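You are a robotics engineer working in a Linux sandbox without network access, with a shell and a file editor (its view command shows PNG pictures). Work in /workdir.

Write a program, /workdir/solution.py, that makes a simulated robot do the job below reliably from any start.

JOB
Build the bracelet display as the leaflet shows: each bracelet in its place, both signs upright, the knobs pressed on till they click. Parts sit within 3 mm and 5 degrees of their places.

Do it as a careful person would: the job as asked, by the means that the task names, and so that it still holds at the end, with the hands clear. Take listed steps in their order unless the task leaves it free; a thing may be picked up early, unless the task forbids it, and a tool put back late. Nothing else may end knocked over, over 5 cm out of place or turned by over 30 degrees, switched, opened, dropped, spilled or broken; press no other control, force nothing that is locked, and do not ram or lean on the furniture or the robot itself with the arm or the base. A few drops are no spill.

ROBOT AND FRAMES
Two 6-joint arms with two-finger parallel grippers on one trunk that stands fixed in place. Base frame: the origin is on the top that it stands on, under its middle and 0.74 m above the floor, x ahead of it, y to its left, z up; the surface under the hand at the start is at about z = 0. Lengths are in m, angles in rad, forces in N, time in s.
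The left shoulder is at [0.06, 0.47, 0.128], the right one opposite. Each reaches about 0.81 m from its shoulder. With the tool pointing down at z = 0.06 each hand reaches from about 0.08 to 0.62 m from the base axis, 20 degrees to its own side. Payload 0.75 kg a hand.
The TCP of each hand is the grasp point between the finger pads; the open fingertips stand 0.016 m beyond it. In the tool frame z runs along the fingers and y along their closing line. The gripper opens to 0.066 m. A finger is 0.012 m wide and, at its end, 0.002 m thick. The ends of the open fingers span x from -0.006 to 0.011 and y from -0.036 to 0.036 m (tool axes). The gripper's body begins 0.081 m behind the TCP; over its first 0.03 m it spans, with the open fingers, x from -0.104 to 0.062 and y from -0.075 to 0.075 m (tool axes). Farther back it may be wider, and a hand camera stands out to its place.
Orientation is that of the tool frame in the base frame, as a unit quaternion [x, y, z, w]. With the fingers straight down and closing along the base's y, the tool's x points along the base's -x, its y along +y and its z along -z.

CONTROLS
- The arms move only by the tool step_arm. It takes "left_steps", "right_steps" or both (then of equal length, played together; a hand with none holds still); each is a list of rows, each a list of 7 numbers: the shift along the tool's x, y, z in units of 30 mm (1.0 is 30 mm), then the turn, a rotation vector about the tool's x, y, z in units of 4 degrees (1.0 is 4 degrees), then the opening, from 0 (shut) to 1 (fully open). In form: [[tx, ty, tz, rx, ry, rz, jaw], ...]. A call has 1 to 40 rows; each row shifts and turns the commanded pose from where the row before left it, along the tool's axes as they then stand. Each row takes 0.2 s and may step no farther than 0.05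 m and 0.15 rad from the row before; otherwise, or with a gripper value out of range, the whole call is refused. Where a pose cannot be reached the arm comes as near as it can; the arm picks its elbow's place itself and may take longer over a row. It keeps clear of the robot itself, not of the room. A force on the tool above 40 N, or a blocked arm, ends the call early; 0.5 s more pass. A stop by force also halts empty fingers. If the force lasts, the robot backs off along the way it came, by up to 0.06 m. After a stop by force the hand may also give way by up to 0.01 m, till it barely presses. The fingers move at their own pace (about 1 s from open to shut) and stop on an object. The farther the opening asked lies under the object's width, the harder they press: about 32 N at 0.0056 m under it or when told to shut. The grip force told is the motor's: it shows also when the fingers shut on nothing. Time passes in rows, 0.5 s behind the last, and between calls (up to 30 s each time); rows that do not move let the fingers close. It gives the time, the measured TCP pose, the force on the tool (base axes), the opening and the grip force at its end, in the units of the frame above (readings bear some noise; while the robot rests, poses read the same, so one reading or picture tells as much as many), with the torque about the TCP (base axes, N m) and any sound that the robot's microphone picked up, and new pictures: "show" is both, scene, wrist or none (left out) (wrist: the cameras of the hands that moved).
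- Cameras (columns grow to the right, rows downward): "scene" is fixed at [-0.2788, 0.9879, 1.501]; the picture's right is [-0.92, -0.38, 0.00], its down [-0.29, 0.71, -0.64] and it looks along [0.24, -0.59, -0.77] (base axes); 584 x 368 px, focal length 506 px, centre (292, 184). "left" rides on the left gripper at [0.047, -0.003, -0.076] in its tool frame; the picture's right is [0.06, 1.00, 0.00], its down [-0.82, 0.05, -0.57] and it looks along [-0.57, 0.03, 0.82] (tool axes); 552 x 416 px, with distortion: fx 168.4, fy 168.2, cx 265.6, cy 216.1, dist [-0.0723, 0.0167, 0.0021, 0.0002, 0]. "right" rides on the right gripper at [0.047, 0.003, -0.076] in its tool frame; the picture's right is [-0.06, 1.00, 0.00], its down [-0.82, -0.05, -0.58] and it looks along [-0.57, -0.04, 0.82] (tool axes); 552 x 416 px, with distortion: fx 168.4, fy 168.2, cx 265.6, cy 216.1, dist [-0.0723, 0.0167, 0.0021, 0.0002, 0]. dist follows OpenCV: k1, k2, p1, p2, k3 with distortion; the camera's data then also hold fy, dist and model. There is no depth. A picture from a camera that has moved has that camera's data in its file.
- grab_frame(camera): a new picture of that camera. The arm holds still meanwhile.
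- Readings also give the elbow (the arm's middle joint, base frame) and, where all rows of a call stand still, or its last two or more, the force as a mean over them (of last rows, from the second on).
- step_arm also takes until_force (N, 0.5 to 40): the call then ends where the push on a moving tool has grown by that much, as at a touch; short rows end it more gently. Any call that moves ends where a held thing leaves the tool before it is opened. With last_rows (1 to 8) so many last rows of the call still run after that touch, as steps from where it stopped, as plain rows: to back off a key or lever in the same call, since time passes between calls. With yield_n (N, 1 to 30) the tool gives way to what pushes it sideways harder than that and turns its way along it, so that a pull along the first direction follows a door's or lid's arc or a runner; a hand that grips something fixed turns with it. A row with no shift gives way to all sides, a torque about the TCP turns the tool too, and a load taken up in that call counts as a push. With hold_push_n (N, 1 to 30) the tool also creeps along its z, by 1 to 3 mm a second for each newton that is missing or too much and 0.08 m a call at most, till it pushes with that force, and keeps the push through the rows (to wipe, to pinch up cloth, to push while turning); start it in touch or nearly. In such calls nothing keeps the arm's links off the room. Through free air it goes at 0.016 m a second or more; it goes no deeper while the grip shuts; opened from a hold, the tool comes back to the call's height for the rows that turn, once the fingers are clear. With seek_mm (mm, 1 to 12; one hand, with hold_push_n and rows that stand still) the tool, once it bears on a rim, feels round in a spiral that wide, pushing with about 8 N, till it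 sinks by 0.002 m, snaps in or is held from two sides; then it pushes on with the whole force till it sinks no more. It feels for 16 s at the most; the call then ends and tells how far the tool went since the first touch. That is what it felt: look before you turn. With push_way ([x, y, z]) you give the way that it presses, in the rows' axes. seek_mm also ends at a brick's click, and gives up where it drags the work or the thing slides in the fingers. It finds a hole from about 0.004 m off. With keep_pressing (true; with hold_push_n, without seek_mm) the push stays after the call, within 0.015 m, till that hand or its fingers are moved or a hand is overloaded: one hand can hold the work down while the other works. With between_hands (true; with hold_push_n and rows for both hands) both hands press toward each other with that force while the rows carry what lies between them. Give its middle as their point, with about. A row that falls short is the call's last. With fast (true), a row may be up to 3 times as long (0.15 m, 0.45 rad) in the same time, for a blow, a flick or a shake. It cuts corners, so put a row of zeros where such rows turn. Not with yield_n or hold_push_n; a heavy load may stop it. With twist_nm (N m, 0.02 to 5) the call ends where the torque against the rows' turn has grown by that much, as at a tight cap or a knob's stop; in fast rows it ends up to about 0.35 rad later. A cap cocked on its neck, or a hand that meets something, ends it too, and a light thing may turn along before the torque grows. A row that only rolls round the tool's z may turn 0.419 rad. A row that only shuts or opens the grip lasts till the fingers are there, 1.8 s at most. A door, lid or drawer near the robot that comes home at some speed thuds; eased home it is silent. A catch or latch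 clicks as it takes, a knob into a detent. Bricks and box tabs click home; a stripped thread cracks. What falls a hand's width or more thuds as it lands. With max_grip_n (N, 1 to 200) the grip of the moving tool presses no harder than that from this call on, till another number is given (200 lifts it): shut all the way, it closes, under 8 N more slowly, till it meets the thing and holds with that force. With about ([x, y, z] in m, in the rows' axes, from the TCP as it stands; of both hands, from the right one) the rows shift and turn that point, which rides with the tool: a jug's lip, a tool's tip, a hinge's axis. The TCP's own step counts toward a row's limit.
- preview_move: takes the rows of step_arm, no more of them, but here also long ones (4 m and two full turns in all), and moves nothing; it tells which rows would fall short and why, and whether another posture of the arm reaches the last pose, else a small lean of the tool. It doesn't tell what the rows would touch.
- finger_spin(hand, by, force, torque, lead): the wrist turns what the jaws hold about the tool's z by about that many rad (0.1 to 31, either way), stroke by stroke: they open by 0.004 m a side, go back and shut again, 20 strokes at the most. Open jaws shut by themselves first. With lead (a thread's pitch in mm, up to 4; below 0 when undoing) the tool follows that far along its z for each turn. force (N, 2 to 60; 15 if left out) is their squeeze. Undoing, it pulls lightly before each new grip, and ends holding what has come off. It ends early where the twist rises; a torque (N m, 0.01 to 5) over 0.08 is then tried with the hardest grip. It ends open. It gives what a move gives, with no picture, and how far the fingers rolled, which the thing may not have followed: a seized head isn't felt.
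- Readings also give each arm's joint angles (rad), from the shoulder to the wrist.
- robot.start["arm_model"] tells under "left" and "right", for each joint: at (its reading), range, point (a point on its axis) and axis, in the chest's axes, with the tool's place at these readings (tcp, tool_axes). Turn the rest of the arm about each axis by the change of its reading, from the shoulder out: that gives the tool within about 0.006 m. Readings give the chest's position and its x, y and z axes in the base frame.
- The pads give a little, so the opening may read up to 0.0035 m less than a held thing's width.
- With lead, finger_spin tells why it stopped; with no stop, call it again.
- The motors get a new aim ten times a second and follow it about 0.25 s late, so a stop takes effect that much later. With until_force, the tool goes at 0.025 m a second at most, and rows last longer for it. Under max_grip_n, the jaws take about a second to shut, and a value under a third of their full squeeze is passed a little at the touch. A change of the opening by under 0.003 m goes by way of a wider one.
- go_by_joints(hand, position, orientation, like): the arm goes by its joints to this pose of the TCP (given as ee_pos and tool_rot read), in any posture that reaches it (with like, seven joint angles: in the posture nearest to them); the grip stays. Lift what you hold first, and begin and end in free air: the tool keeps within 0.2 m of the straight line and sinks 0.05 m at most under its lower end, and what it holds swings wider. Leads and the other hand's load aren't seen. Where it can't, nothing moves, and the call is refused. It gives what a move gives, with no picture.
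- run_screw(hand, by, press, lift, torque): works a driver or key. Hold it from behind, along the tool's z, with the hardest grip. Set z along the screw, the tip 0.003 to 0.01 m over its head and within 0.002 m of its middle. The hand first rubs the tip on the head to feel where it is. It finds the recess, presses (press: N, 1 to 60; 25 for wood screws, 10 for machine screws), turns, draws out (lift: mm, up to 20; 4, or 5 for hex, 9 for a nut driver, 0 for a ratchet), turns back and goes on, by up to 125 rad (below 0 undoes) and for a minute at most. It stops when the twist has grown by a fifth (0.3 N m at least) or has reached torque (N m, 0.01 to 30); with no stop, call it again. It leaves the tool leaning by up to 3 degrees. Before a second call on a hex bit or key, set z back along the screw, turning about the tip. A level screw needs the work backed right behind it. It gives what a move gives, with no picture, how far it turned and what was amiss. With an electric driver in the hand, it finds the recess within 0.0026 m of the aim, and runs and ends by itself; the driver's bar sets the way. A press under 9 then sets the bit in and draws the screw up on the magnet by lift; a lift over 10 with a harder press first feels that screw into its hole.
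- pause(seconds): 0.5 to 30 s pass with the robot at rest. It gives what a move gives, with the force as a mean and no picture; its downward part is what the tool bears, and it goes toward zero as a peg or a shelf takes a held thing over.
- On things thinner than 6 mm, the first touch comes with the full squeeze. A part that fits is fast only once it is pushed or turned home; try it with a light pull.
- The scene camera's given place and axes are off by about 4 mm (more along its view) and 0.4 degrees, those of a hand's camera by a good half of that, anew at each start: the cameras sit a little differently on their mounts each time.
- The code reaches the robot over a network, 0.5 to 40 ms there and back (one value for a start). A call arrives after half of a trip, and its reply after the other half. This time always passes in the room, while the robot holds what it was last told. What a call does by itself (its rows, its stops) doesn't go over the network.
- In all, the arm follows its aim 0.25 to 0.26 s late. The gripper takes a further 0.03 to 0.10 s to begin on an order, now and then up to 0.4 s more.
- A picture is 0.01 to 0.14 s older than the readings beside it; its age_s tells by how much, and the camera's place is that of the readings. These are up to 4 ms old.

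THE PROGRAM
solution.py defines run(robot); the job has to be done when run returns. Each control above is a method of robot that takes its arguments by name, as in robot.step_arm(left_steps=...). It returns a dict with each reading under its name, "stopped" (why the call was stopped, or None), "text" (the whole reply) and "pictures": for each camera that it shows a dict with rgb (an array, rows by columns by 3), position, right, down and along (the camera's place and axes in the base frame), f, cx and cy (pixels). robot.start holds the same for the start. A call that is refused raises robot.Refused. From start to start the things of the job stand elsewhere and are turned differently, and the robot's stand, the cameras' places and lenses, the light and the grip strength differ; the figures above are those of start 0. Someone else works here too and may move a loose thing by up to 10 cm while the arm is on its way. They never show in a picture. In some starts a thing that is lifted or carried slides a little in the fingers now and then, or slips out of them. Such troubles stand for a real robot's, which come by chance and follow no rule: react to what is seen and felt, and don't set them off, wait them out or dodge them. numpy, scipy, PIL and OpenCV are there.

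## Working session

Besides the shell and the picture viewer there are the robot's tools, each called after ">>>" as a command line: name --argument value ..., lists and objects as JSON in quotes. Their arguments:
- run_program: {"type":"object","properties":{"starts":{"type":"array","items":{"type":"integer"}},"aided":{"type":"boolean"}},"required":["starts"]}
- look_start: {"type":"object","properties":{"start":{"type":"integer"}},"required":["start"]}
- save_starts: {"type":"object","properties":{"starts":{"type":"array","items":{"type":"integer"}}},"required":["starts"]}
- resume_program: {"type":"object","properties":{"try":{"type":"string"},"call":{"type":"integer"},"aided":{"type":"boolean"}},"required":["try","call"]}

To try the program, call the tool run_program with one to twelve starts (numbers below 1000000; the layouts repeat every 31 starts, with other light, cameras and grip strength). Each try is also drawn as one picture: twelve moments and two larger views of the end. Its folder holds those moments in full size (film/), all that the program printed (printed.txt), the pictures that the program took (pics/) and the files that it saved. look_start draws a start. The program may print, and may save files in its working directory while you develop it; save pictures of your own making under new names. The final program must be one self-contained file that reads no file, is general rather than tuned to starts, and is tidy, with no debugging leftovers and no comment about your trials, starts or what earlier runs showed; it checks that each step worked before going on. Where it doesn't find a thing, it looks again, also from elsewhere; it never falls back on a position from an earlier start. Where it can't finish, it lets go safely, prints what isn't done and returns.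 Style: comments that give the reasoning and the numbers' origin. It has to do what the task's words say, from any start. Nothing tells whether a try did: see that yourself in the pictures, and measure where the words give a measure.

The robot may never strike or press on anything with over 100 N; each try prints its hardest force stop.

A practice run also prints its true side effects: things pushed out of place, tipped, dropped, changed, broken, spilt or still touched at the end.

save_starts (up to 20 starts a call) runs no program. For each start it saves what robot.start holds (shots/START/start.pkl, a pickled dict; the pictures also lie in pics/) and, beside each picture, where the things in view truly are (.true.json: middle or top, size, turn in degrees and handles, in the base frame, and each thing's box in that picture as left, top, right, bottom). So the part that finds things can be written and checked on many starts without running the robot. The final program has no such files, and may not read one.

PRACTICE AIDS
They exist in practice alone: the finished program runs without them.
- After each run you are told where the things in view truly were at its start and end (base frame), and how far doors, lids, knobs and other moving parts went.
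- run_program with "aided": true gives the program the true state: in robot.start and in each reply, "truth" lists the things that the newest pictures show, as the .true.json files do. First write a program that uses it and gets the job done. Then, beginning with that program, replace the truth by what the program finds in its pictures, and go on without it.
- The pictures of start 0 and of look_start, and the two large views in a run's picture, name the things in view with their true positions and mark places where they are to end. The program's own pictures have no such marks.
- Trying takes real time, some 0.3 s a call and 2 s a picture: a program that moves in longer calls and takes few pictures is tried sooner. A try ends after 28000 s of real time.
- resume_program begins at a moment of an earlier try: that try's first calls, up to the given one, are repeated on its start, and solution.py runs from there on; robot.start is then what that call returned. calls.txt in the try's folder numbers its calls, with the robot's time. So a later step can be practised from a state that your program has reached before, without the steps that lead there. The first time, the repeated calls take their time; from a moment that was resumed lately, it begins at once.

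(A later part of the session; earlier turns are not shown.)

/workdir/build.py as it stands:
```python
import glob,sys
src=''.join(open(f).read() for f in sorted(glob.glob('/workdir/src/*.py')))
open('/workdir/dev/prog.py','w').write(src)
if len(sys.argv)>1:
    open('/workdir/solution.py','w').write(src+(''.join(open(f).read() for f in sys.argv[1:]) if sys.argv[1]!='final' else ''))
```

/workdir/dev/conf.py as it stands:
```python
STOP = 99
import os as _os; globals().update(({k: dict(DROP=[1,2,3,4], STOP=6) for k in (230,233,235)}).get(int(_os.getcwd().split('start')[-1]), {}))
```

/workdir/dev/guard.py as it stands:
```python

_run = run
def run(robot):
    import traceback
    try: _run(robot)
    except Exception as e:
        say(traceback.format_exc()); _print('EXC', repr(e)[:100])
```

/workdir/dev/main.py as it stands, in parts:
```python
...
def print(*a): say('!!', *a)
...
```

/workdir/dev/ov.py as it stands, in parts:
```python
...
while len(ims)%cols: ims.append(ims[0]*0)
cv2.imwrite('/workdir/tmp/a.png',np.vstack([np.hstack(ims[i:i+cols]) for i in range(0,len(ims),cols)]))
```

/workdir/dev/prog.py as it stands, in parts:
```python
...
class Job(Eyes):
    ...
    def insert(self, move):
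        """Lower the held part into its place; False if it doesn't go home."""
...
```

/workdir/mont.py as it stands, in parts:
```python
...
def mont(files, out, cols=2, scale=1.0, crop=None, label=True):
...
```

View /workdir/runs/050_start281/film.png

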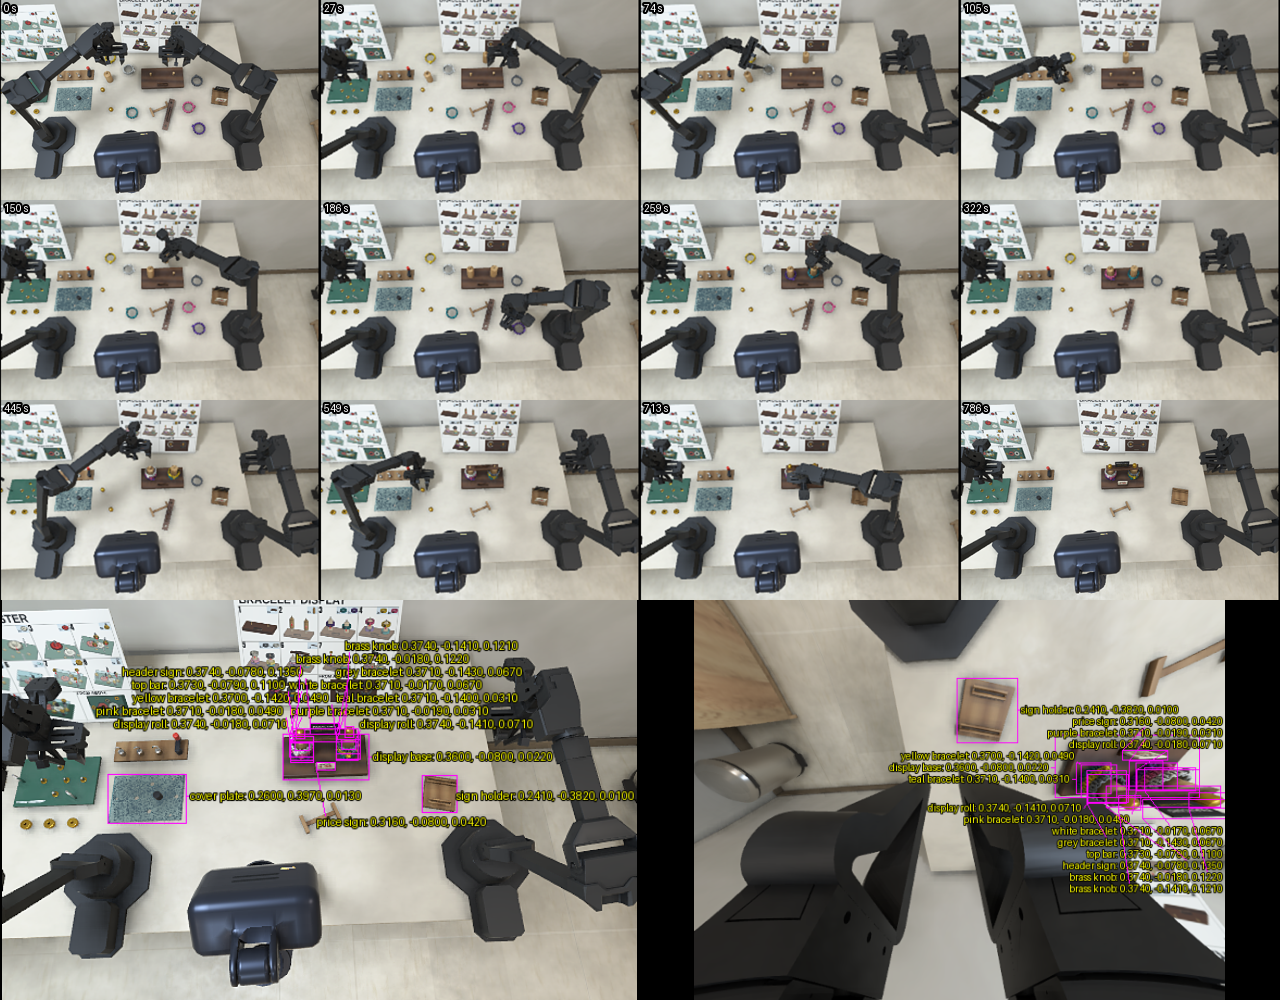

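```bash
cd /workdir; grep -h VERDICT runs/04[0269]_*/out.txt runs/039*/out.txt | cut -c1-330 | tail -30; sed -n 140,200p dev/main.py; cat mk.sh; ls runs/050_start276/pics | head -6
```

```text
VERDICT disp 1.0/0/0/0 disp 1.0/0/-0/0 purp 4.0/0/1/0 teal 1.5/0/0/0 pink 1.4/0/0/0 yell 267.4/-40/176/0 whit 157.0/-58/-129/0 grey 140.8/-58/-174/0 top  270.2/-100/-30/0 bras 263.9/-110/-0/0 bras 379.5/-110/-0/0 pric 338.4/-12/20/0 head 320.0/-100/20/0
VERDICT disp 0.0/0/0/0 disp 1.0/0/0/0 purp 1.5/0/-1/0 teal 4.8/0/1/0 pink 2.2/0/0/0 yell 416.8/-40/-13/0 whit 301.9/-58/72/0 grey 276.1/-58/154/0 top  234.2/-100/-58/0 bras 133.1/-110/-0/0 bras 227.4/-110/-0/0 pric 288.5/-12/11/0 head 277.7/-100/11/0
VERDICT disp 1.0/0/0/0 disp 1.0/0/0/0 purp 1.5/0/0/0 teal 1.5/0/0/0 pink 129.9/-48/-50/41 yell 250.5/-40/161/0 whit 188.8/-58/98/0 grey 176.3/-58/-24/0 top  233.2/-100/20/0 bras 144.5/-110/0/0 bras 228.8/-110/0/0 pric 290.0/-12/-1/0 head 290.6/-100/-1/0
VERDICT disp 1.3/0/-0/0 disp 1.6/0/-0/0 purp 2.0/0/-2/0 teal 1.8/0/0/0 pink 1.9/0/0/0 yell 255.5/-40/156/0 whit 150.9/-58/-138/0 grey 128.3/-58/177/0 top  111.8/-100/-9/0 bras 220.1/-110/-0/0 bras 244.0/-110/-0/0 pric 308.4/-12/3/0 head 304.5/-100/3/0
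VERDICT disp 0.9/0/0/0 disp 0.3/0/-0/0 purp 1.2/0/0/0 teal 1.4/0/1/0 pink 2.4/0/0/0 yell 343.8/-40/-118/0 whit 212.3/-58/165/0 grey 143.3/-58/164/0 top  133.1/-100/14/31 bras 99.2/-110/0/0 bras 160.4/-110/0/0 pric 254.4/-12/-10/0 head 261.8/-100/-10/0
VERDICT disp 1.0/0/-0/0 disp 0.8/0/-0/0 purp 0.6/0/0/0 teal 0.9/0/-2/0 pink 0.9/0/0/0 yell 258.4/-40/-114/0 whit 176.9/-58/-160/0 grey 301.3/-58/-145/0 top  222.4/-100/6/0 bras 216.9/-110/-0/0 bras 300.1/-110/0/0 pric 271.5/-12/-26/0 head 298.1/-100/-26/0
VERDICT disp 1.0/0/-0/0 disp 1.0/0/-0/0 purp 1.2/0/-1/0 teal 0.8/0/0/0 pink 0.1/0/-1/0 yell 392.3/-40/161/0 whit 153.1/-58/-108/0 grey 275.4/-58/-114/0 top  209.7/-100/31/7 bras 129.8/-110/0/0 bras 169.5/-110/0/0 pric 221.0/-12/17/7 head 203.0/-100/18/0
VERDICT disp 0.5/0/-0/0 disp 1.3/0/0/0 purp 0.6/0/1/0 teal 0.2/0/-1/0 pink 0.4/0/-1/180 yell 413.1/-40/-117/0 whit 347.7/-58/107/0 grey 150.3/-58/79/0 top  232.6/-100/-35/0 bras 219.9/-110/-0/0 bras 330.9/-110/-0/0 pric 310.9/-12/7/0 head 303.9/-100/7/0
VERDICT disp 0.0/0/-0/0 disp 0.0/0/0/0 purp 1.1/0/-2/180 teal 0.4/0/-1/180 pink 0.0/0/0/0 yell 2.0/0/0/0 whit 157.0/-58/-129/0 grey 140.8/-58/-174/0 top  270.2/-100/-30/0 bras 263.9/-110/-0/0 bras 379.5/-110/-0/0 pric 338.4/-12/20/0 head 320.0/-100/20/0
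VERDICT disp 1.0/0/0/0 disp 0.0/0/-0/0 purp 0.4/0/0/0 teal 0.9/0/-2/180 pink 0.0/0/0/0 yell 0.1/0/-1/0 whit 303.3/-58/72/0 grey 277.2/-58/154/0 top  235.6/-100/-58/0 bras 134.3/-110/-0/0 bras 229.1/-110/-0/0 pric 287.8/-12/11/0 head 277.0/-100/11/0
VERDICT disp 1.0/0/0/0 disp 0.0/0/0/0 purp 1.9/0/-1/0 teal 1.0/0/-1/0 pink 1.5/0/-1/0 yell 1.4/0/-1/0 whit 126.5/-58/98/0 grey 202.7/-58/-24/0 top  218.8/-100/20/0 bras 104.2/-110/0/0 bras 167.3/-110/0/0 pric 342.2/-12/-1/0 head 343.0/-100/-1/0
VERDICT disp 0.5/0/0/0 disp 0.6/0/0/0 purp 0.6/0/-1/0 teal 0.9/0/-1/0 pink 1.0/0/-1/0 yell 0.8/0/-1/0 whit 1.3/0/0/0 grey 0.3/0/0/0 top  0.5/0/0/0 bras 0.5/0/0/0 bras 0.6/0/0/0 pric 0.4/0/1/0 head 1.5/0/0/0
VERDICT disp 1.2/0/-0/0 disp 0.9/0/-0/0 purp 0.9/0/0/0 teal 1.1/0/1/0 pink 0.7/0/0/0 yell 0.8/0/0/0 whit 1.8/0/-2/0 grey 0.2/0/0/0 top  1.0/0/0/0 bras 1.2/0/-0/0 bras 0.9/0/-0/0 pric 1.0/0/0/0 head 2.0/0/0/0
VERDICT disp 0.9/0/0/0 disp 0.3/0/0/0 purp 1.4/0/0/0 teal 1.3/0/-1/0 pink 0.8/0/-1/0 yell 1.3/0/-1/0 whit 1.0/0/-1/0 grey 1.8/0/0/0 top  0.0/0/0/0 bras 0.9/0/0/0 bras 0.3/0/0/0 pric 0.4/0/0/0 head 1.0/0/0/0
VERDICT disp 0.0/0/0/0 disp 0.0/0/-0/0 purp 0.8/0/0/0 teal 0.5/0/-2/0 pink 1.0/0/0/0 yell 1.1/0/-1/0 whit 1.5/0/0/0 grey 0.8/0/0/0 top  0.0/0/0/0 bras 0.0/0/-0/0 bras 0.0/0/0/0 pric 0.5/0/1/0 head 0.0/0/-1/0
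VERDICT disp 0.6/0/-0/0 disp 0.5/0/-0/0 purp 0.9/0/-1/0 teal 0.7/0/0/0 pink 0.7/0/0/0 yell 1.0/0/0/0 whit 1.9/0/-1/0 grey 0.5/0/0/0 top  1.5/0/0/0 bras 0.6/0/-0/0 bras 0.5/0/-0/0 pric 1.6/0/0/0 head 1.5/0/0/0
VERDICT disp 0.0/0/-0/0 disp 0.0/0/-0/0 purp 1.3/0/0/0 teal 0.8/0/0/0 pink 1.0/0/0/0 yell 0.0/0/0/0 whit 0.8/0/0/0 grey 0.8/0/1/0 top  1.4/0/0/0 bras 0.0/0/-0/0 bras 0.0/0/0/0 pric 0.5/0/0/0 head 1.0/0/0/0
VERDICT disp 0.4/0/0/0 disp 0.3/0/-0/0 purp 0.4/0/-1/0 teal 0.9/0/-2/0 pink 1.9/0/0/0 yell 2.4/0/-2/0 whit 1.2/0/0/0 grey 1.3/0/-1/0 top  0.0/0/0/0 bras 0.4/0/0/0 bras 0.3/0/-0/0 pric 0.4/0/0/0 head 1.4/0/0/0
VERDICT disp 0.5/0/-0/0 disp 0.8/0/0/0 purp 0.6/0/1/0 teal 0.7/0/0/0 pink 0.9/0/0/0 yell 0.7/0/0/0 whit 0.3/0/0/0 grey 1.6/0/0/0 top  0.8/0/0/0 bras 0.5/0/-0/0 bras 0.8/0/0/0 pric 1.3/0/0/0 head 1.8/0/0/0
VERDICT disp 0.5/0/-0/0 disp 0.9/0/0/0 purp 0.9/0/0/0 teal 1.1/0/-1/0 pink 1.3/0/0/0 yell 0.4/0/0/0 whit 0.5/0/0/0 grey 1.1/0/0/0 top  0.5/0/0/0 bras 0.5/0/0/0 bras 0.9/0/-0/0 pric 0.8/0/0/0 head 1.5/0/0/0
VERDICT disp 0.9/0/0/0 disp 0.3/0/0/0 purp 0.9/0/0/0 teal 1.6/0/1/0 pink 2.1/0/1/0 yell 0.2/0/1/0 whit 3.2/0/1/0 grey 1.2/0/1/0 top  0.8/0/0/0 bras 0.9/0/-0/0 bras 0.3/0/0/0 pric 0.6/0/1/0 head 1.8/0/0/0
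VERDICT disp 0.7/0/0/0 disp 0.7/0/0/0 purp 2.0/0/2/0 teal 0.5/0/1/0 pink 0.5/0/0/0 yell 0.3/0/0/0 whit 0.2/0/1/0 grey 1.3/0/2/0 top  1.0/0/0/0 bras 0.7/0/0/0 bras 0.7/0/0/0 pric 1.7/0/0/7 head 234.2/-100/79/0
VERDICT disp 1.4/0/0/0 disp 1.0/0/-0/0 purp 0.8/0/1/0 teal 1.0/0/0/0 pink 1.4/0/0/0 yell 1.0/0/0/0 whit 0.3/0/1/0 grey 0.4/0/0/0 top  1.0/0/0/0 bras 1.4/0/0/0 bras 1.0/0/-0/0 pric 0.5/0/0/0 head 2.0/0/0/0
VERDICT disp 0.3/0/-0/0 disp 0.4/0/0/0 purp 0.6/0/1/0 teal 1.4/0/0/0 pink 1.3/0/0/0 yell 1.5/0/-1/0 whit 1.0/0/1/0 grey 0.1/0/1/0 top  1.0/0/0/0 bras 0.3/0/-0/0 bras 0.4/0/0/0 pric 59.7/97/-1/90 head 357.7/-100/22/0
VERDICT disp 0.8/0/0/0 disp 0.5/0/0/0 purp 0.7/0/-1/0 teal 1.2/0/0/0 pink 1.1/0/-1/0 yell 0.5/0/-1/0 whit 1.1/0/0/0 grey 0.3/0/0/0 top  0.2/0/0/0 bras 0.8/0/-0/0 bras 0.5/0/0/0 pric 1.7/0/0/0 head 0.8/0/0/0
VERDICT disp 0.3/0/-0/0 disp 0.8/0/0/0 purp 0.4/0/-1/0 teal 2.1/0/2/0 pink 1.0/0/0/0 yell 1.8/0/0/0 whit 1.7/0/-1/0 grey 1.0/0/-1/0 top  1.2/0/-1/0 bras 0.3/0/-0/0 bras 0.8/0/0/0 pric 235.4/-12/-27/0 head 259.5/-100/-27/0
VERDICT disp 0.5/0/-0/0 disp 0.4/0/-0/0 purp 0.5/0/1/0 teal 0.9/0/1/0 pink 0.6/0/0/0 yell 0.7/0/1/0 whit 0.6/0/-1/0 grey 0.8/0/1/0 top  1.0/0/0/0 bras 0.5/0/-0/0 bras 0.4/0/-0/0 pric 1.8/0/0/0 head 1.0/0/0/0
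VERDICT disp 0.2/0/0/0 disp 0.2/0/-0/0 purp 1.3/0/-1/0 teal 1.9/0/-2/0 pink 0.7/0/-1/0 yell 1.2/0/0/0 whit 0.6/0/-0/0 grey 0.7/0/0/0 top  0.5/0/0/0 bras 0.2/0/0/0 bras 0.2/0/-0/0 pric 0.7/0/0/0 head 1.1/0/-1/0
VERDICT disp 0.5/0/-0/0 disp 0.8/0/0/0 purp 1.7/0/0/0 teal 1.4/0/1/0 pink 1.6/0/0/0 yell 1.7/0/0/0 whit 1.4/0/0/0 grey 1.1/0/0/0 top  146.2/-100/-12/180 bras 121.6/-110/-0/0 bras 245.4/-110/-0/0 pric 339.2/-12/12/0 head 326.9/-100/12/0
VERDICT disp 0.8/0/-0/0 disp 0.4/0/-0/0 purp 0.2/0/0/0 teal 2.1/0/1/0 pink 1.4/0/0/0 yell 2.0/0/1/0 whit 1.5/0/-2/0 grey 1.2/0/1/0 top  0.8/0/0/0 bras 0.8/0/-0/0 bras 0.4/0/-0/0 pric 1.3/0/0/0 head 0.2/0/0/0
    _st['quiet'] = True
    try: p, s = old(self, views, pose, *a)
    finally: _st['quiet'] = False
    return _measure(lambda *a: (p, s), self, views, pose, *a)
@_wrap(Sign, 'find_lettering')
def _(old, *a):
    r = old(*a); say(' letters %.2f %.0f %.1f' % (r[0], r[1] / DEG, r[2] / MM)); return r
@_wrap(Job, 'mount')
def _(old, job, part):
    old(job, part); n = job.parts.index(part)
    for e in ERR.get(n, []) if part.mounted else []:
        say('!! ERR', e); part.mounted = False; move = plan(job.world, part, job.base.pose)
        try:
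            job.clear_way(move.arm); move.arm.grip(move.grip.opening); job.take(part, move); _st['err'] = e; job.carry(part, move)
            part.times_fitted = 1; job.examine(part, move)
        except Interrupted as t: print(t); job.recover(move)
        if not part.mounted: job.__class__.mount.plain(job, part)
    if n > 10 and n not in SKIP: say('!! RESULT', verdict(_st['rb'].truth).split(' pric')[-1])
Job.mount.plain = _plain_mount
def checkpoint(job, rb, n):
    keep = job.robot; job.robot = None; so = job.__dict__.pop('share_out', 0)
    for a in job.arms: a.robot = None; a.reply = None
    ev = job.calibration.evidence; job.calibration.evidence = {}
    with open('ck%02d.pkl' % n, 'wb') as f:
        p = _pickle.Pickler(f); names = {id(v): k for k, v in globals().items() if isinstance(v, type) and v.__module__ == __name__}
        p.persistent_id = lambda o: names.get(id(o)); p.dump(job)
    job.robot = keep; job.calibration.evidence = ev
    for a in job.arms: a.robot = keep
    say('CHECKPOINT', n, 'call', rb.n + _st['n0'], 't', rb.t, 'cpu %.0f' % _time.process_time())
@_wrap(None, 'run')
def _(old, robot):
    rb = _st['rb'] = Logged(robot)
    try: old(rb)
    finally:
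        _st['t'] = rb.t; r = rb.grab_frame(camera='scene'); say('END t', _st.get('t'), 'cpu %.0f' % _time.process_time())

        say('VERDICT', verdict(rb.truth))
def verdict(t):
    b = [x for x in t if x['name'] == 'display base']
    if not b: return 'no truth'
    B = flat(b[0]['centre'][0], b[0]['centre'][1], (b[0]['yaw'] + 90) * DEG); out = []
    for p in parts_in_order():
        G = B @ p.place; ts = [x for x in t if x['name'] == p.name]
        if not ts: out.append(p.name[:4] + '?'); continue
        x = min(ts, key=lambda x: np.linalg.norm(x['centre'][:2] - G[:2, 3]))
        c = np.array(x['centre']); yaw = x['yaw'] * DEG
        if isinstance(p, Bracelet): c[:2] -= 0.003 * np.array([np.cos(yaw), np.sin(yaw)])
        dy = wrap((yaw - heading(G)) * len(p.turns)) / len(p.turns) / DEG * (len(p.turns) < 24)
        out.append('%s %.1f/%.0f/%.0f/%d' % (p.name[:4], np.linalg.norm(c[:2] - G[:2, 3]) * 1e3, (x['foot_top_z'][0] - G[2, 3]) * 1e3, dy, x['tilt']))
    return ' '.join(out)
#!/bin/bash
# mk.sh [STOP [rundir checkpoint]] : dev build
cd /workdir
echo "STOP = ${1:-99}" > dev/conf.py
if [ -n "$2" ]; then c=$(grep "^CHECKPOINT $3 " $2/out.txt | head -1 | cut -d' ' -f4); echo "RESUME = ('/workdir/$2', $3, $c)" >> dev/conf.py; echo call $c; fi
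[ -n "$SKIP" ] && echo "SKIP = $SKIP" >> dev/conf.py
[ -n "$DROP" ] && echo "DROP = $DROP" >> dev/conf.py
[ -n "$PER" ] && echo "import os as _os; globals().update(($PER).get(int(_os.getcwd().split('start')[-1]), {}))" >> dev/conf.py
python3 build.py dev/logtail.py dev/main.py dev/conf.py dev/guard.py && python3 -c "import ast;ast.parse(open('solution.py').read())"
000_left.json
000_left.png
000_right.json
000_right.png
000_scene.json
000_scene.png
```

View /workdir/runs/050_start276/film.png

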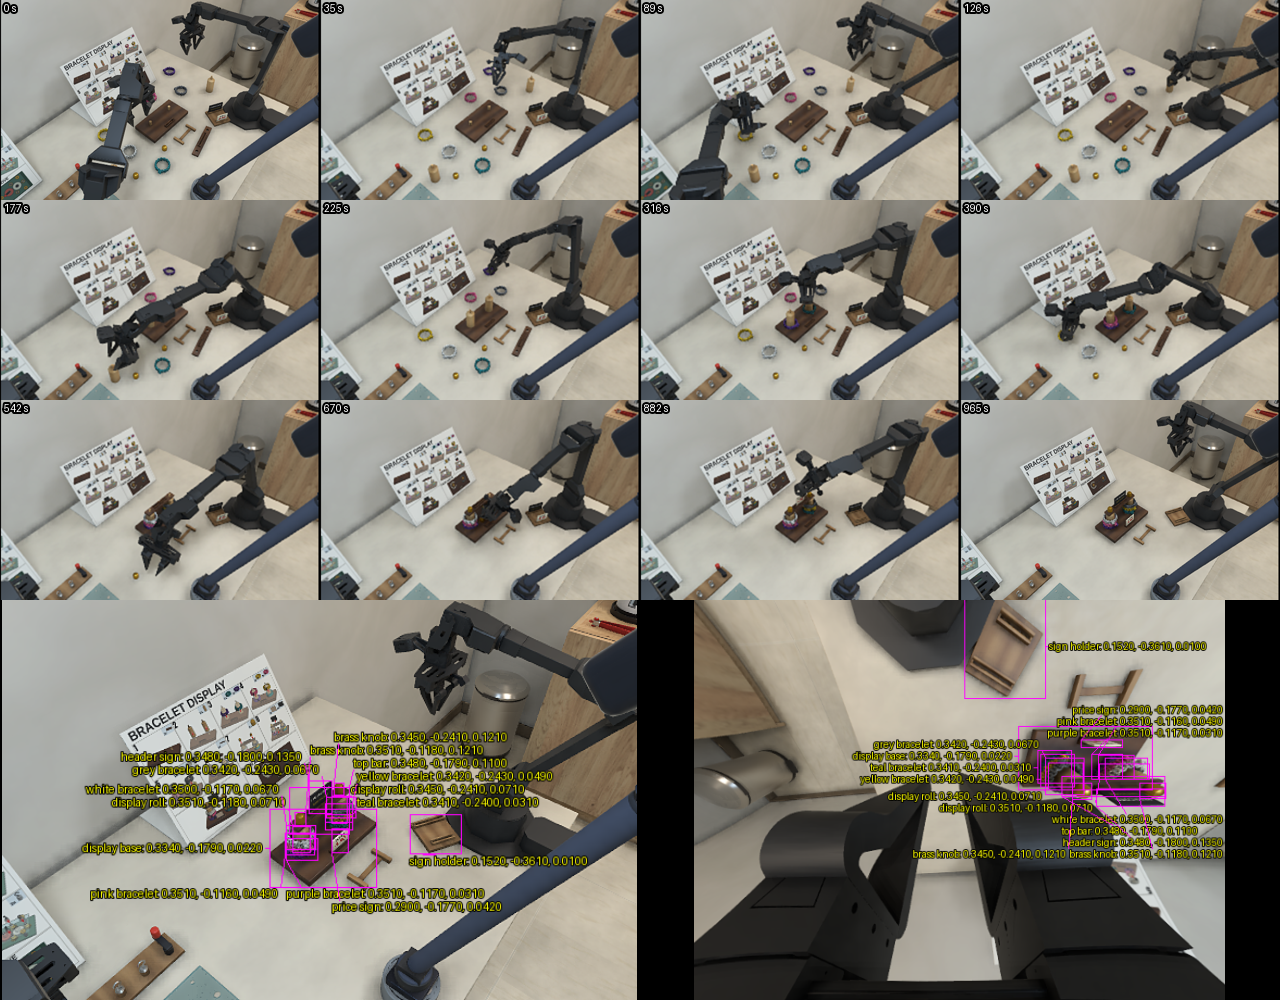

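```bash
cd /workdir && ls runs/050_start276/pics/*.png | sed 's/.*\///; s/.png//; s/_right/r/; s/_left/l/' | tr '\n' ' '; echo; cat runs/050_start276/pics/$(ls runs/050_start276/pics | grep json | sed -n 60p); grep -n grab runs/050_start276/calls.txt | awk '{printf "%s@%s ", $1, $2}' | sed 's/[0-9]*://g' | head -c 2500; cat mont.py
```

```text
000l 000r 000_scene 006r 008r 011r 013r 016r 018r 022r 025r 027r 031r 035l 037l 040l 042l 045l 047l 050l 052l 055l 057l 063r 066r 074r 078r 080r 083r 101r 104r 106r 108r 110r 114l 116l 122r 124r 138r 151r 153r 156r 169r 171r 175r 190r 207r 209r 212r 216r 231r 233r 237r 242r 250r 252r 254r 258r 268r 271r 275r 277r 281r 289r 296r 298r 300r 313r 329r 331r 335r 340r 350r 352r 354r 364r 371r 373r 377r 380r 400r 402r 404r 418r 426r 428r 432r 435r 443r 445r 448r 453r 459r 461r 465r 467r 474r 481r 483r 485r 496r 498r 503r 505r 511r 515r 517r 519r 533r 535r 538r 543r 545r 551r 553r 558r 560r 564r 566r 570r 572r 576r 579r 584r 586r 590r 592r 596r 598r 603r 605r 615r 619r 621r 624r 636l 638l 642l 646l 648l 655l 657l 659l 663l 666l 670l 672l 675l 678l 680l 682l 692r 694r 700l 702l 707r 709r 713r 718r 720r 722r 737r 739r 742r 752r 754r 756r 770r 772r 777r 781r 783r 785r 793r 795r 799r 802r 805r 808r 810r 812r 826r 828r 
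{"position": [0.2773, -0.2049, 0.2246], "right": [-0.5345, 0.7673, -0.3545], "down": [0.4668, 0.6176, 0.633], "along": [0.7046, 0.1728, -0.6882], "f": 168.4, "cx": 265.6, "cy": 216.1, "fy": 168.2, "dist": [-0.0723, 0.0167, 0.0021, 0.0002, 0], "model": "radial", "age_s": 0.099}5@7.4 7@10.0 9@12.7 11@15.8 13@21.2 15@26.0 18@35.7 20@42.1 22@46.1 25@55.8 28@66.4 30@68.2 32@71.4 34@73.6 36@79.2 38@82.5 40@88.8 42@92.2 44@95.0 46@97.6 51@116.2 53@118.0 61@123.4 64@126.8 66@129.4 68@133.8 85@147.7 87@148.8 89@151.7 91@153.6 93@156.3 96@161.8 98@163.7 103@173.5 105@174.7 118@183.7 130@193.9 132@196.4 134@201.8 146@212.8 148@214.1 152@219.3 166@231.2 182@243.8 184@245.4 186@252.2 190@257.6 204@273.4 206@275.3 210@279.3 214@284.0 222@291.0 224@292.5 226@297.0 229@301.5 239@313.6 241@315.9 245@320.1 247@322.4 251@326.9 258@333.9 265@340.3 267@341.8 269@345.9 281@356.2 296@370.5 298@372.4 302@377.5 307@382.7 316@390.3 318@391.9 320@395.2 330@404.2 336@413.0 338@415.1 342@419.1 345@421.3 364@436.2 366@437.8 368@441.4 382@452.4 389@460.7 391@462.6 395@467.9 398@470.3 406@477.2 408@478.8 410@485.2 415@489.9 421@499.7 423@501.9 427@507.0 429@508.3 435@513.6 442@518.9 444@520.5 446@523.5 457@532.4 459@533.5 463@541.7 465@543.0 471@546.8 475@550.0 477@551.9 479@554.6 492@573.0 494@574.3 497@575.9 502@579.8 504@581.5 510@591.5 512@594.9 516@602.5 518@605.1 522@611.3 524@615.0 528@621.7 530@624.3 534@633.8 536@635.3 541@642.8 543@645.9 547@654.2 549@656.7 553@663.0 555@666.7 559@674.5 561@677.1 571@684.2 575@687.0 577@688.5 580@698.2 591@718.1 593@719.5 597@721.8 601@725.0 603@726.5 610@735.2 612@737.8 614@742.0 618@748.3 620@749.7 624@755.3 626@756.6 629@758.7 632@761.2 634@762.7 636@766.8 646@784.7 648@786.2 653@802.2 655@803.6 660@817.8 662@819.2 666@821.6 671@825.4 673@827.2 675@833.3 689@848.0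 691@851.9 694@853.6 704@861.0 706@862.7 708@868.3 721@882.5 723@888.0 728@891.6 732@895.5 734@897.2 736@899.8 744@911.4 746@916.9 750@926.0 752@930.0 755@931.8 758@934.3 760@936.0 762@941.6 776@956.9 778@961.2 import sys, cv2, numpy as np
def mont(files, out, cols=2, scale=1.0, crop=None, label=True):
    ims=[]
    for f in files:
        im=cv2.imread(f) if isinstance(f,str) else f
        if crop: im=im[crop[1]:crop[3],crop[0]:crop[2]]
        im=cv2.resize(im,None,fx=scale,fy=scale,interpolation=cv2.INTER_CUBIC if scale>1 else cv2.INTER_AREA)
        if label and isinstance(f,str): cv2.putText(im,'/'.join(f.split('/')[-3:]).replace('pics/',''),(3,12),0,0.4,(0,0,255),1)
        ims.append(im)
    h=max(i.shape[0] for i in ims); w=max(i.shape[1] for i in ims)
    rows=(len(ims)+cols-1)//cols
    M=np.zeros((rows*h,cols*w,3),np.uint8)
    for k,i in enumerate(ims): M[k//cols*h:k//cols*h+i.shape[0],k%cols*w:k%cols*w+i.shape[1]]=i
    cv2.imwrite(out,M)
if __name__=='__main__':
    mont(sys.argv[4:],sys.argv[1],int(sys.argv[2]),float(sys.argv[3]))
```

```bash
cd /workdir && cat > dev/pm.py <<'EOF'
"""pm.py RUN cols scale call.. : montage of the hand pictures at these grab_frame calls"""
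import sys,glob,cv2; sys.path.insert(0,'/workdir')
from mont import mont
run='/workdir/runs/'+sys.argv[1]; calls=[l.split() for l in open(run+'/calls.txt') if 'grab_frame' in l]
pics=[p for p in sorted(glob.glob(run+'/pics/*.png')) if '/000_' not in p]; M={int(c[0]):(p,c[1]) for c,p in zip(calls,pics)}
want=[k for a in sys.argv[4:] for k in ([k for k in M if int(a.split('-')[0])<=k<=int(a.split('-')[-1])])]
ims=[]
for k in want:
    im=cv2.imread(M[k][0])[:330]; cv2.putText(im,'%d t%s %s'%(k,M[k][1],M[k][0].split('_')[-1][0]),(5,30),0,1,(0,0,255),2); ims.append(im)
print(len(calls),len(pics),want); mont(ims,'/workdir/tmp/a.png',int(sys.argv[2]),float(sys.argv[3]))
EOF
python3 dev/pm.py 050_start276 7 0.4 152-460
```

```text
180 180 [152, 166, 182, 184, 186, 190, 204, 206, 210, 214, 222, 224, 226, 229, 239, 241, 245, 247, 251, 258, 265, 267, 269, 281, 296, 298, 302, 307, 316, 318, 320, 330, 336, 338, 342, 345, 364, 366, 368, 382, 389, 391, 395, 398, 406, 408, 410, 415, 421, 423, 427, 429, 435, 442, 444, 446, 457, 459]
```

View /workdir/tmp/a.png

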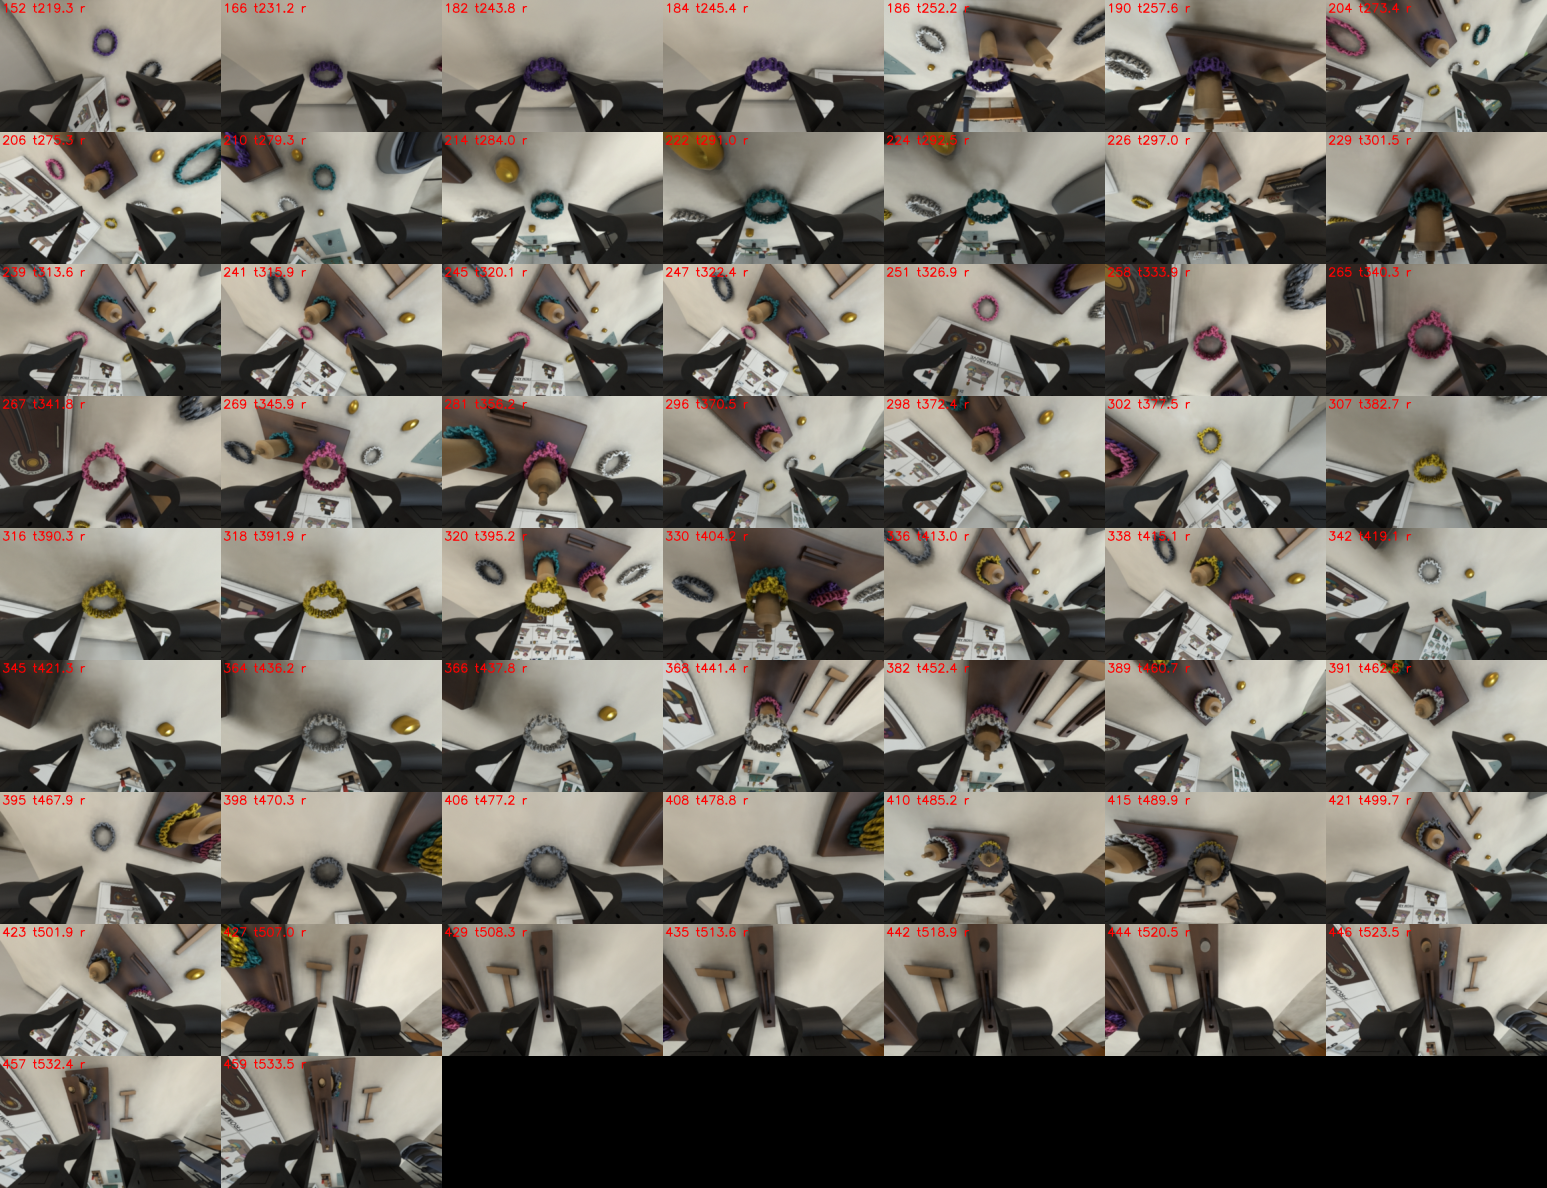

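```bash
cd /workdir && cat > dev/probe.py <<'EOF'
def run(robot):
    seen = {}
    for camera in ("scene", "right", "left"):
        t = robot.grab_frame(camera=camera).get("truth") or []
        for x in (t["things"] if isinstance(t, dict) else t):
            if any(w in x["name"] for w in ("purple", "pink", "white", "base", "roll", "knob")):
                seen[x["name"], round(x["centre"][1], 2)] = x
    for x in seen.values():
        print(x["name"], x["centre"], x["yaw"], x["tilt"], x["foot_top_z"])
EOF
cp dev/probe.py solution.py
```

```text
(no output)
```

>>> resume_program --try "050_start276" --call 298 --aided true

```text
start 276: the program ran to its end; ended at 372 s after 3 calls; force stops 0; side effects: none; picture: runs/051_start276/film.png
truly, at the start (base frame, m): display base middle [0.334, -0.179, 0.022], turned -93.0 degrees; display roll middle [0.295, 0.154, 0.049], turned -35.0 degrees; display roll middle [0.277, -0.496, 0.049], turned -148.0 degrees; purple bracelet middle [0.53, -0.486, 0.009], turned 21.0 degrees; teal bracelet middle [0.189, 0.004, 0.009], turned 108.0 degrees; pink bracelet middle [0.473, -0.263, 0.009], turned -81.0 degrees; yellow bracelet middle [0.471, 0.04, 0.009], turned -159.0 degrees; white bracelet middle [0.333, 0.04, 0.009], turned 95.0 degrees; grey bracelet middle [0.387, -0.395, 0.009], turned 13.0 degrees; top bar middle [0.133, -0.198, 0.01], turned 101.0 degrees; header sign middle [0.177, -0.375, 0.035], turned -120.0 degrees; price sign middle [0.125, -0.345, 0.03], turned -120.0 degrees; brass knob middle [0.24, 0.099, 0.011], turned -110.0 degrees; brass knob middle [0.233, -0.067, 0.011], turned 1.0 degrees; bar rest middle [0.21, -0.18, 0.006], turned -90.0 degrees; hand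 crank middle [0.404, 0.22, 0.031], turned -180.0 degrees
truly, at the end (base frame, m): display base middle [0.334, -0.179, 0.022], turned -93.0 degrees; display roll middle [0.345, -0.242, 0.071], turned -28.0 degrees; display roll middle [0.352, -0.118, 0.071], turned -152.0 degrees; purple bracelet middle [0.348, -0.119, 0.031], turned -157.0 degrees; teal bracelet middle [0.341, -0.24, 0.031], turned 152.0 degrees; pink bracelet middle [0.349, -0.118, 0.049], turned 177.0 degrees; yellow bracelet middle [0.471, 0.04, 0.009], turned -159.0 degrees; white bracelet middle [0.333, 0.04, 0.009], turned 95.0 degrees; grey bracelet middle [0.387, -0.395, 0.009], turned 13.0 degrees; top bar middle [0.133, -0.198, 0.01], turned 101.0 degrees; header sign middle [0.177, -0.375, 0.035], turned -120.0 degrees; price sign middle [0.125, -0.345, 0.03], turned -120.0 degrees; brass knob middle [0.24, 0.099, 0.011], turned -110.0 degrees; brass knob middle [0.233, -0.067, 0.011], turned 1.0 degrees; bar rest middle [0.21, -0.18, 0.006], turned -90.0 degrees; twister base middle [0.315, 0.54, 0.029], turned -90.0 degrees
display base [0.334, -0.179, 0.022] -93.0 0 [0.0, 0.044]
display roll [0.345, -0.242, 0.071] -28.0 0 [0.022, 0.119]
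display roll [0.352, -0.118, 0.071] -152.0 0 [0.022, 0.119]
purple bracelet [0.348, -0.119, 0.031] -157.0 0 [0.022, 0.04]
pink bracelet [0.349, -0.118, 0.049] 177.0 0 [0.04, 0.058]
white bracelet [0.333, 0.04, 0.009] 95.0 0 [0.0, 0.018]
brass knob [0.24, 0.099, 0.011] -110.0 0 [0.0, 0.021]
brass knob [0.233, -0.067, 0.011] 1.0 0 [0.0, 0.021]
twister base [0.315, 0.54, 0.029] -90.0 0 [0.0, 0.058]
```

```bash
cd /workdir && cmp solution.py dev/probe.py
```

```text
(no output)
```

>>> resume_program --try "050_start276" --call 391 --aided true

```text
start 276: the program ran to its end; ended at 462 s after 3 calls; force stops 0; side effects: none; picture: runs/052_start276/film.png
truly, at the start (base frame, m): display base middle [0.334, -0.179, 0.022], turned -93.0 degrees; display roll middle [0.295, 0.154, 0.049], turned -35.0 degrees; display roll middle [0.277, -0.496, 0.049], turned -148.0 degrees; purple bracelet middle [0.53, -0.486, 0.009], turned 21.0 degrees; teal bracelet middle [0.189, 0.004, 0.009], turned 108.0 degrees; pink bracelet middle [0.473, -0.263, 0.009], turned -81.0 degrees; yellow bracelet middle [0.471, 0.04, 0.009], turned -159.0 degrees; white bracelet middle [0.333, 0.04, 0.009], turned 95.0 degrees; grey bracelet middle [0.387, -0.395, 0.009], turned 13.0 degrees; top bar middle [0.133, -0.198, 0.01], turned 101.0 degrees; header sign middle [0.177, -0.375, 0.035], turned -120.0 degrees; price sign middle [0.125, -0.345, 0.03], turned -120.0 degrees; brass knob middle [0.24, 0.099, 0.011], turned -110.0 degrees; brass knob middle [0.233, -0.067, 0.011], turned 1.0 degrees; bar rest middle [0.21, -0.18, 0.006], turned -90.0 degrees; hand crank middle [0.404, 0.22, 0.031], turned -180.0 degrees
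truly, at the end (base frame, m): display base middle [0.334, -0.179, 0.022], turned -93.0 degrees; display roll middle [0.345, -0.242, 0.071], turned -28.0 degrees; display roll middle [0.352, -0.118, 0.071], turned -152.0 degrees; purple bracelet middle [0.348, -0.119, 0.031], turned -157.0 degrees; teal bracelet middle [0.341, -0.24, 0.031], turned 152.0 degrees; pink bracelet middle [0.349, -0.118, 0.049], turned 177.0 degrees; yellow bracelet middle [0.343, -0.242, 0.049], turned 177.0 degrees; white bracelet middle [0.349, -0.12, 0.067], turned 152.0 degrees; grey bracelet middle [0.387, -0.395, 0.009], turned 13.0 degrees; top bar middle [0.133, -0.198, 0.01], turned 101.0 degrees; header sign middle [0.177, -0.375, 0.035], turned -120.0 degrees; price sign middle [0.125, -0.345, 0.03], turned -120.0 degrees; brass knob middle [0.24, 0.099, 0.011], turned -110.0 degrees; brass knob middle [0.233, -0.067, 0.011], turned 1.0 degrees; bar rest middle [0.21, -0.18, 0.006], turned -90.0 degrees; twister base middle [0.315, 0.54, 0.029], turned -90.0 degrees
display base [0.334, -0.179, 0.022] -93.0 0 [0.0, 0.044]
display roll [0.345, -0.242, 0.071] -28.0 0 [0.022, 0.119]
display roll [0.352, -0.118, 0.071] -152.0 0 [0.022, 0.119]
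purple bracelet [0.348, -0.119, 0.031] -157.0 0 [0.022, 0.04]
pink bracelet [0.349, -0.118, 0.049] 177.0 0 [0.04, 0.058]
white bracelet [0.349, -0.12, 0.067] 152.0 0 [0.058, 0.075]
brass knob [0.24, 0.099, 0.011] -110.0 0 [0.0, 0.021]
brass knob [0.233, -0.067, 0.011] 1.0 0 [0.0, 0.021]
twister base [0.315, 0.54, 0.029] -90.0 0 [0.0, 0.058]
```

```bash
cd /workdir; python3 dev/pm.py 050_start276 7 0.4 463-660; sed -n 463,530p runs/050_start276/calls.txt | awk '{printf "%s:%s%s ", $1,$2,substr($4,1,2)}'
```

```text
180 180 [463, 465, 471, 475, 477, 479, 492, 494, 497, 502, 504, 510, 512, 516, 518, 522, 524, 528, 530, 534, 536, 541, 543, 547, 549, 553, 555, 559, 561, 571, 575, 577, 580, 591, 593, 597, 601, 603, 610, 612, 614, 618, 620, 624, 626, 629, 632, 634, 636, 646, 648, 653, 655, 660]
463:541.7gr 464:543.0st 465:543.0gr 466:544.0st 467:544.7st 468:545.4st 469:546.1st 470:546.8st 471:546.8gr 472:548.2st 473:548.9st 474:550.0st 475:550.0gr 476:551.9st 477:551.9gr 478:554.6st 479:554.6gr 480:555.5st 481:556.1st 482:556.9st 483:557.6st 484:558.3st 485:559.0st 486:559.9st 487:561.4st 488:562.3st 489:563.0go 490:571.7st 491:573.0st 492:573.0gr 493:574.3st 494:574.3gr 495:575.2st 496:575.9st 497:575.9gr 498:577.5st 499:578.2st 500:578.9st 501:579.8st 502:579.8gr 503:581.5st 504:581.5gr 505:587.1st 506:588.4st 507:589.5st 508:590.2go 509:591.5st 510:591.5gr 511:594.9st 512:594.9gr 513:597.7st 514:598.4go 515:602.5st 516:602.5gr 517:605.1st 518:605.1gr 519:608.1st 520:608.8go 521:611.3st 522:611.3gr 523:615.0st 524:615.0gr 525:618.0st 526:618.8go 527:621.7st 528:621.7gr 529:624.3st 530:624.3gr 
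```

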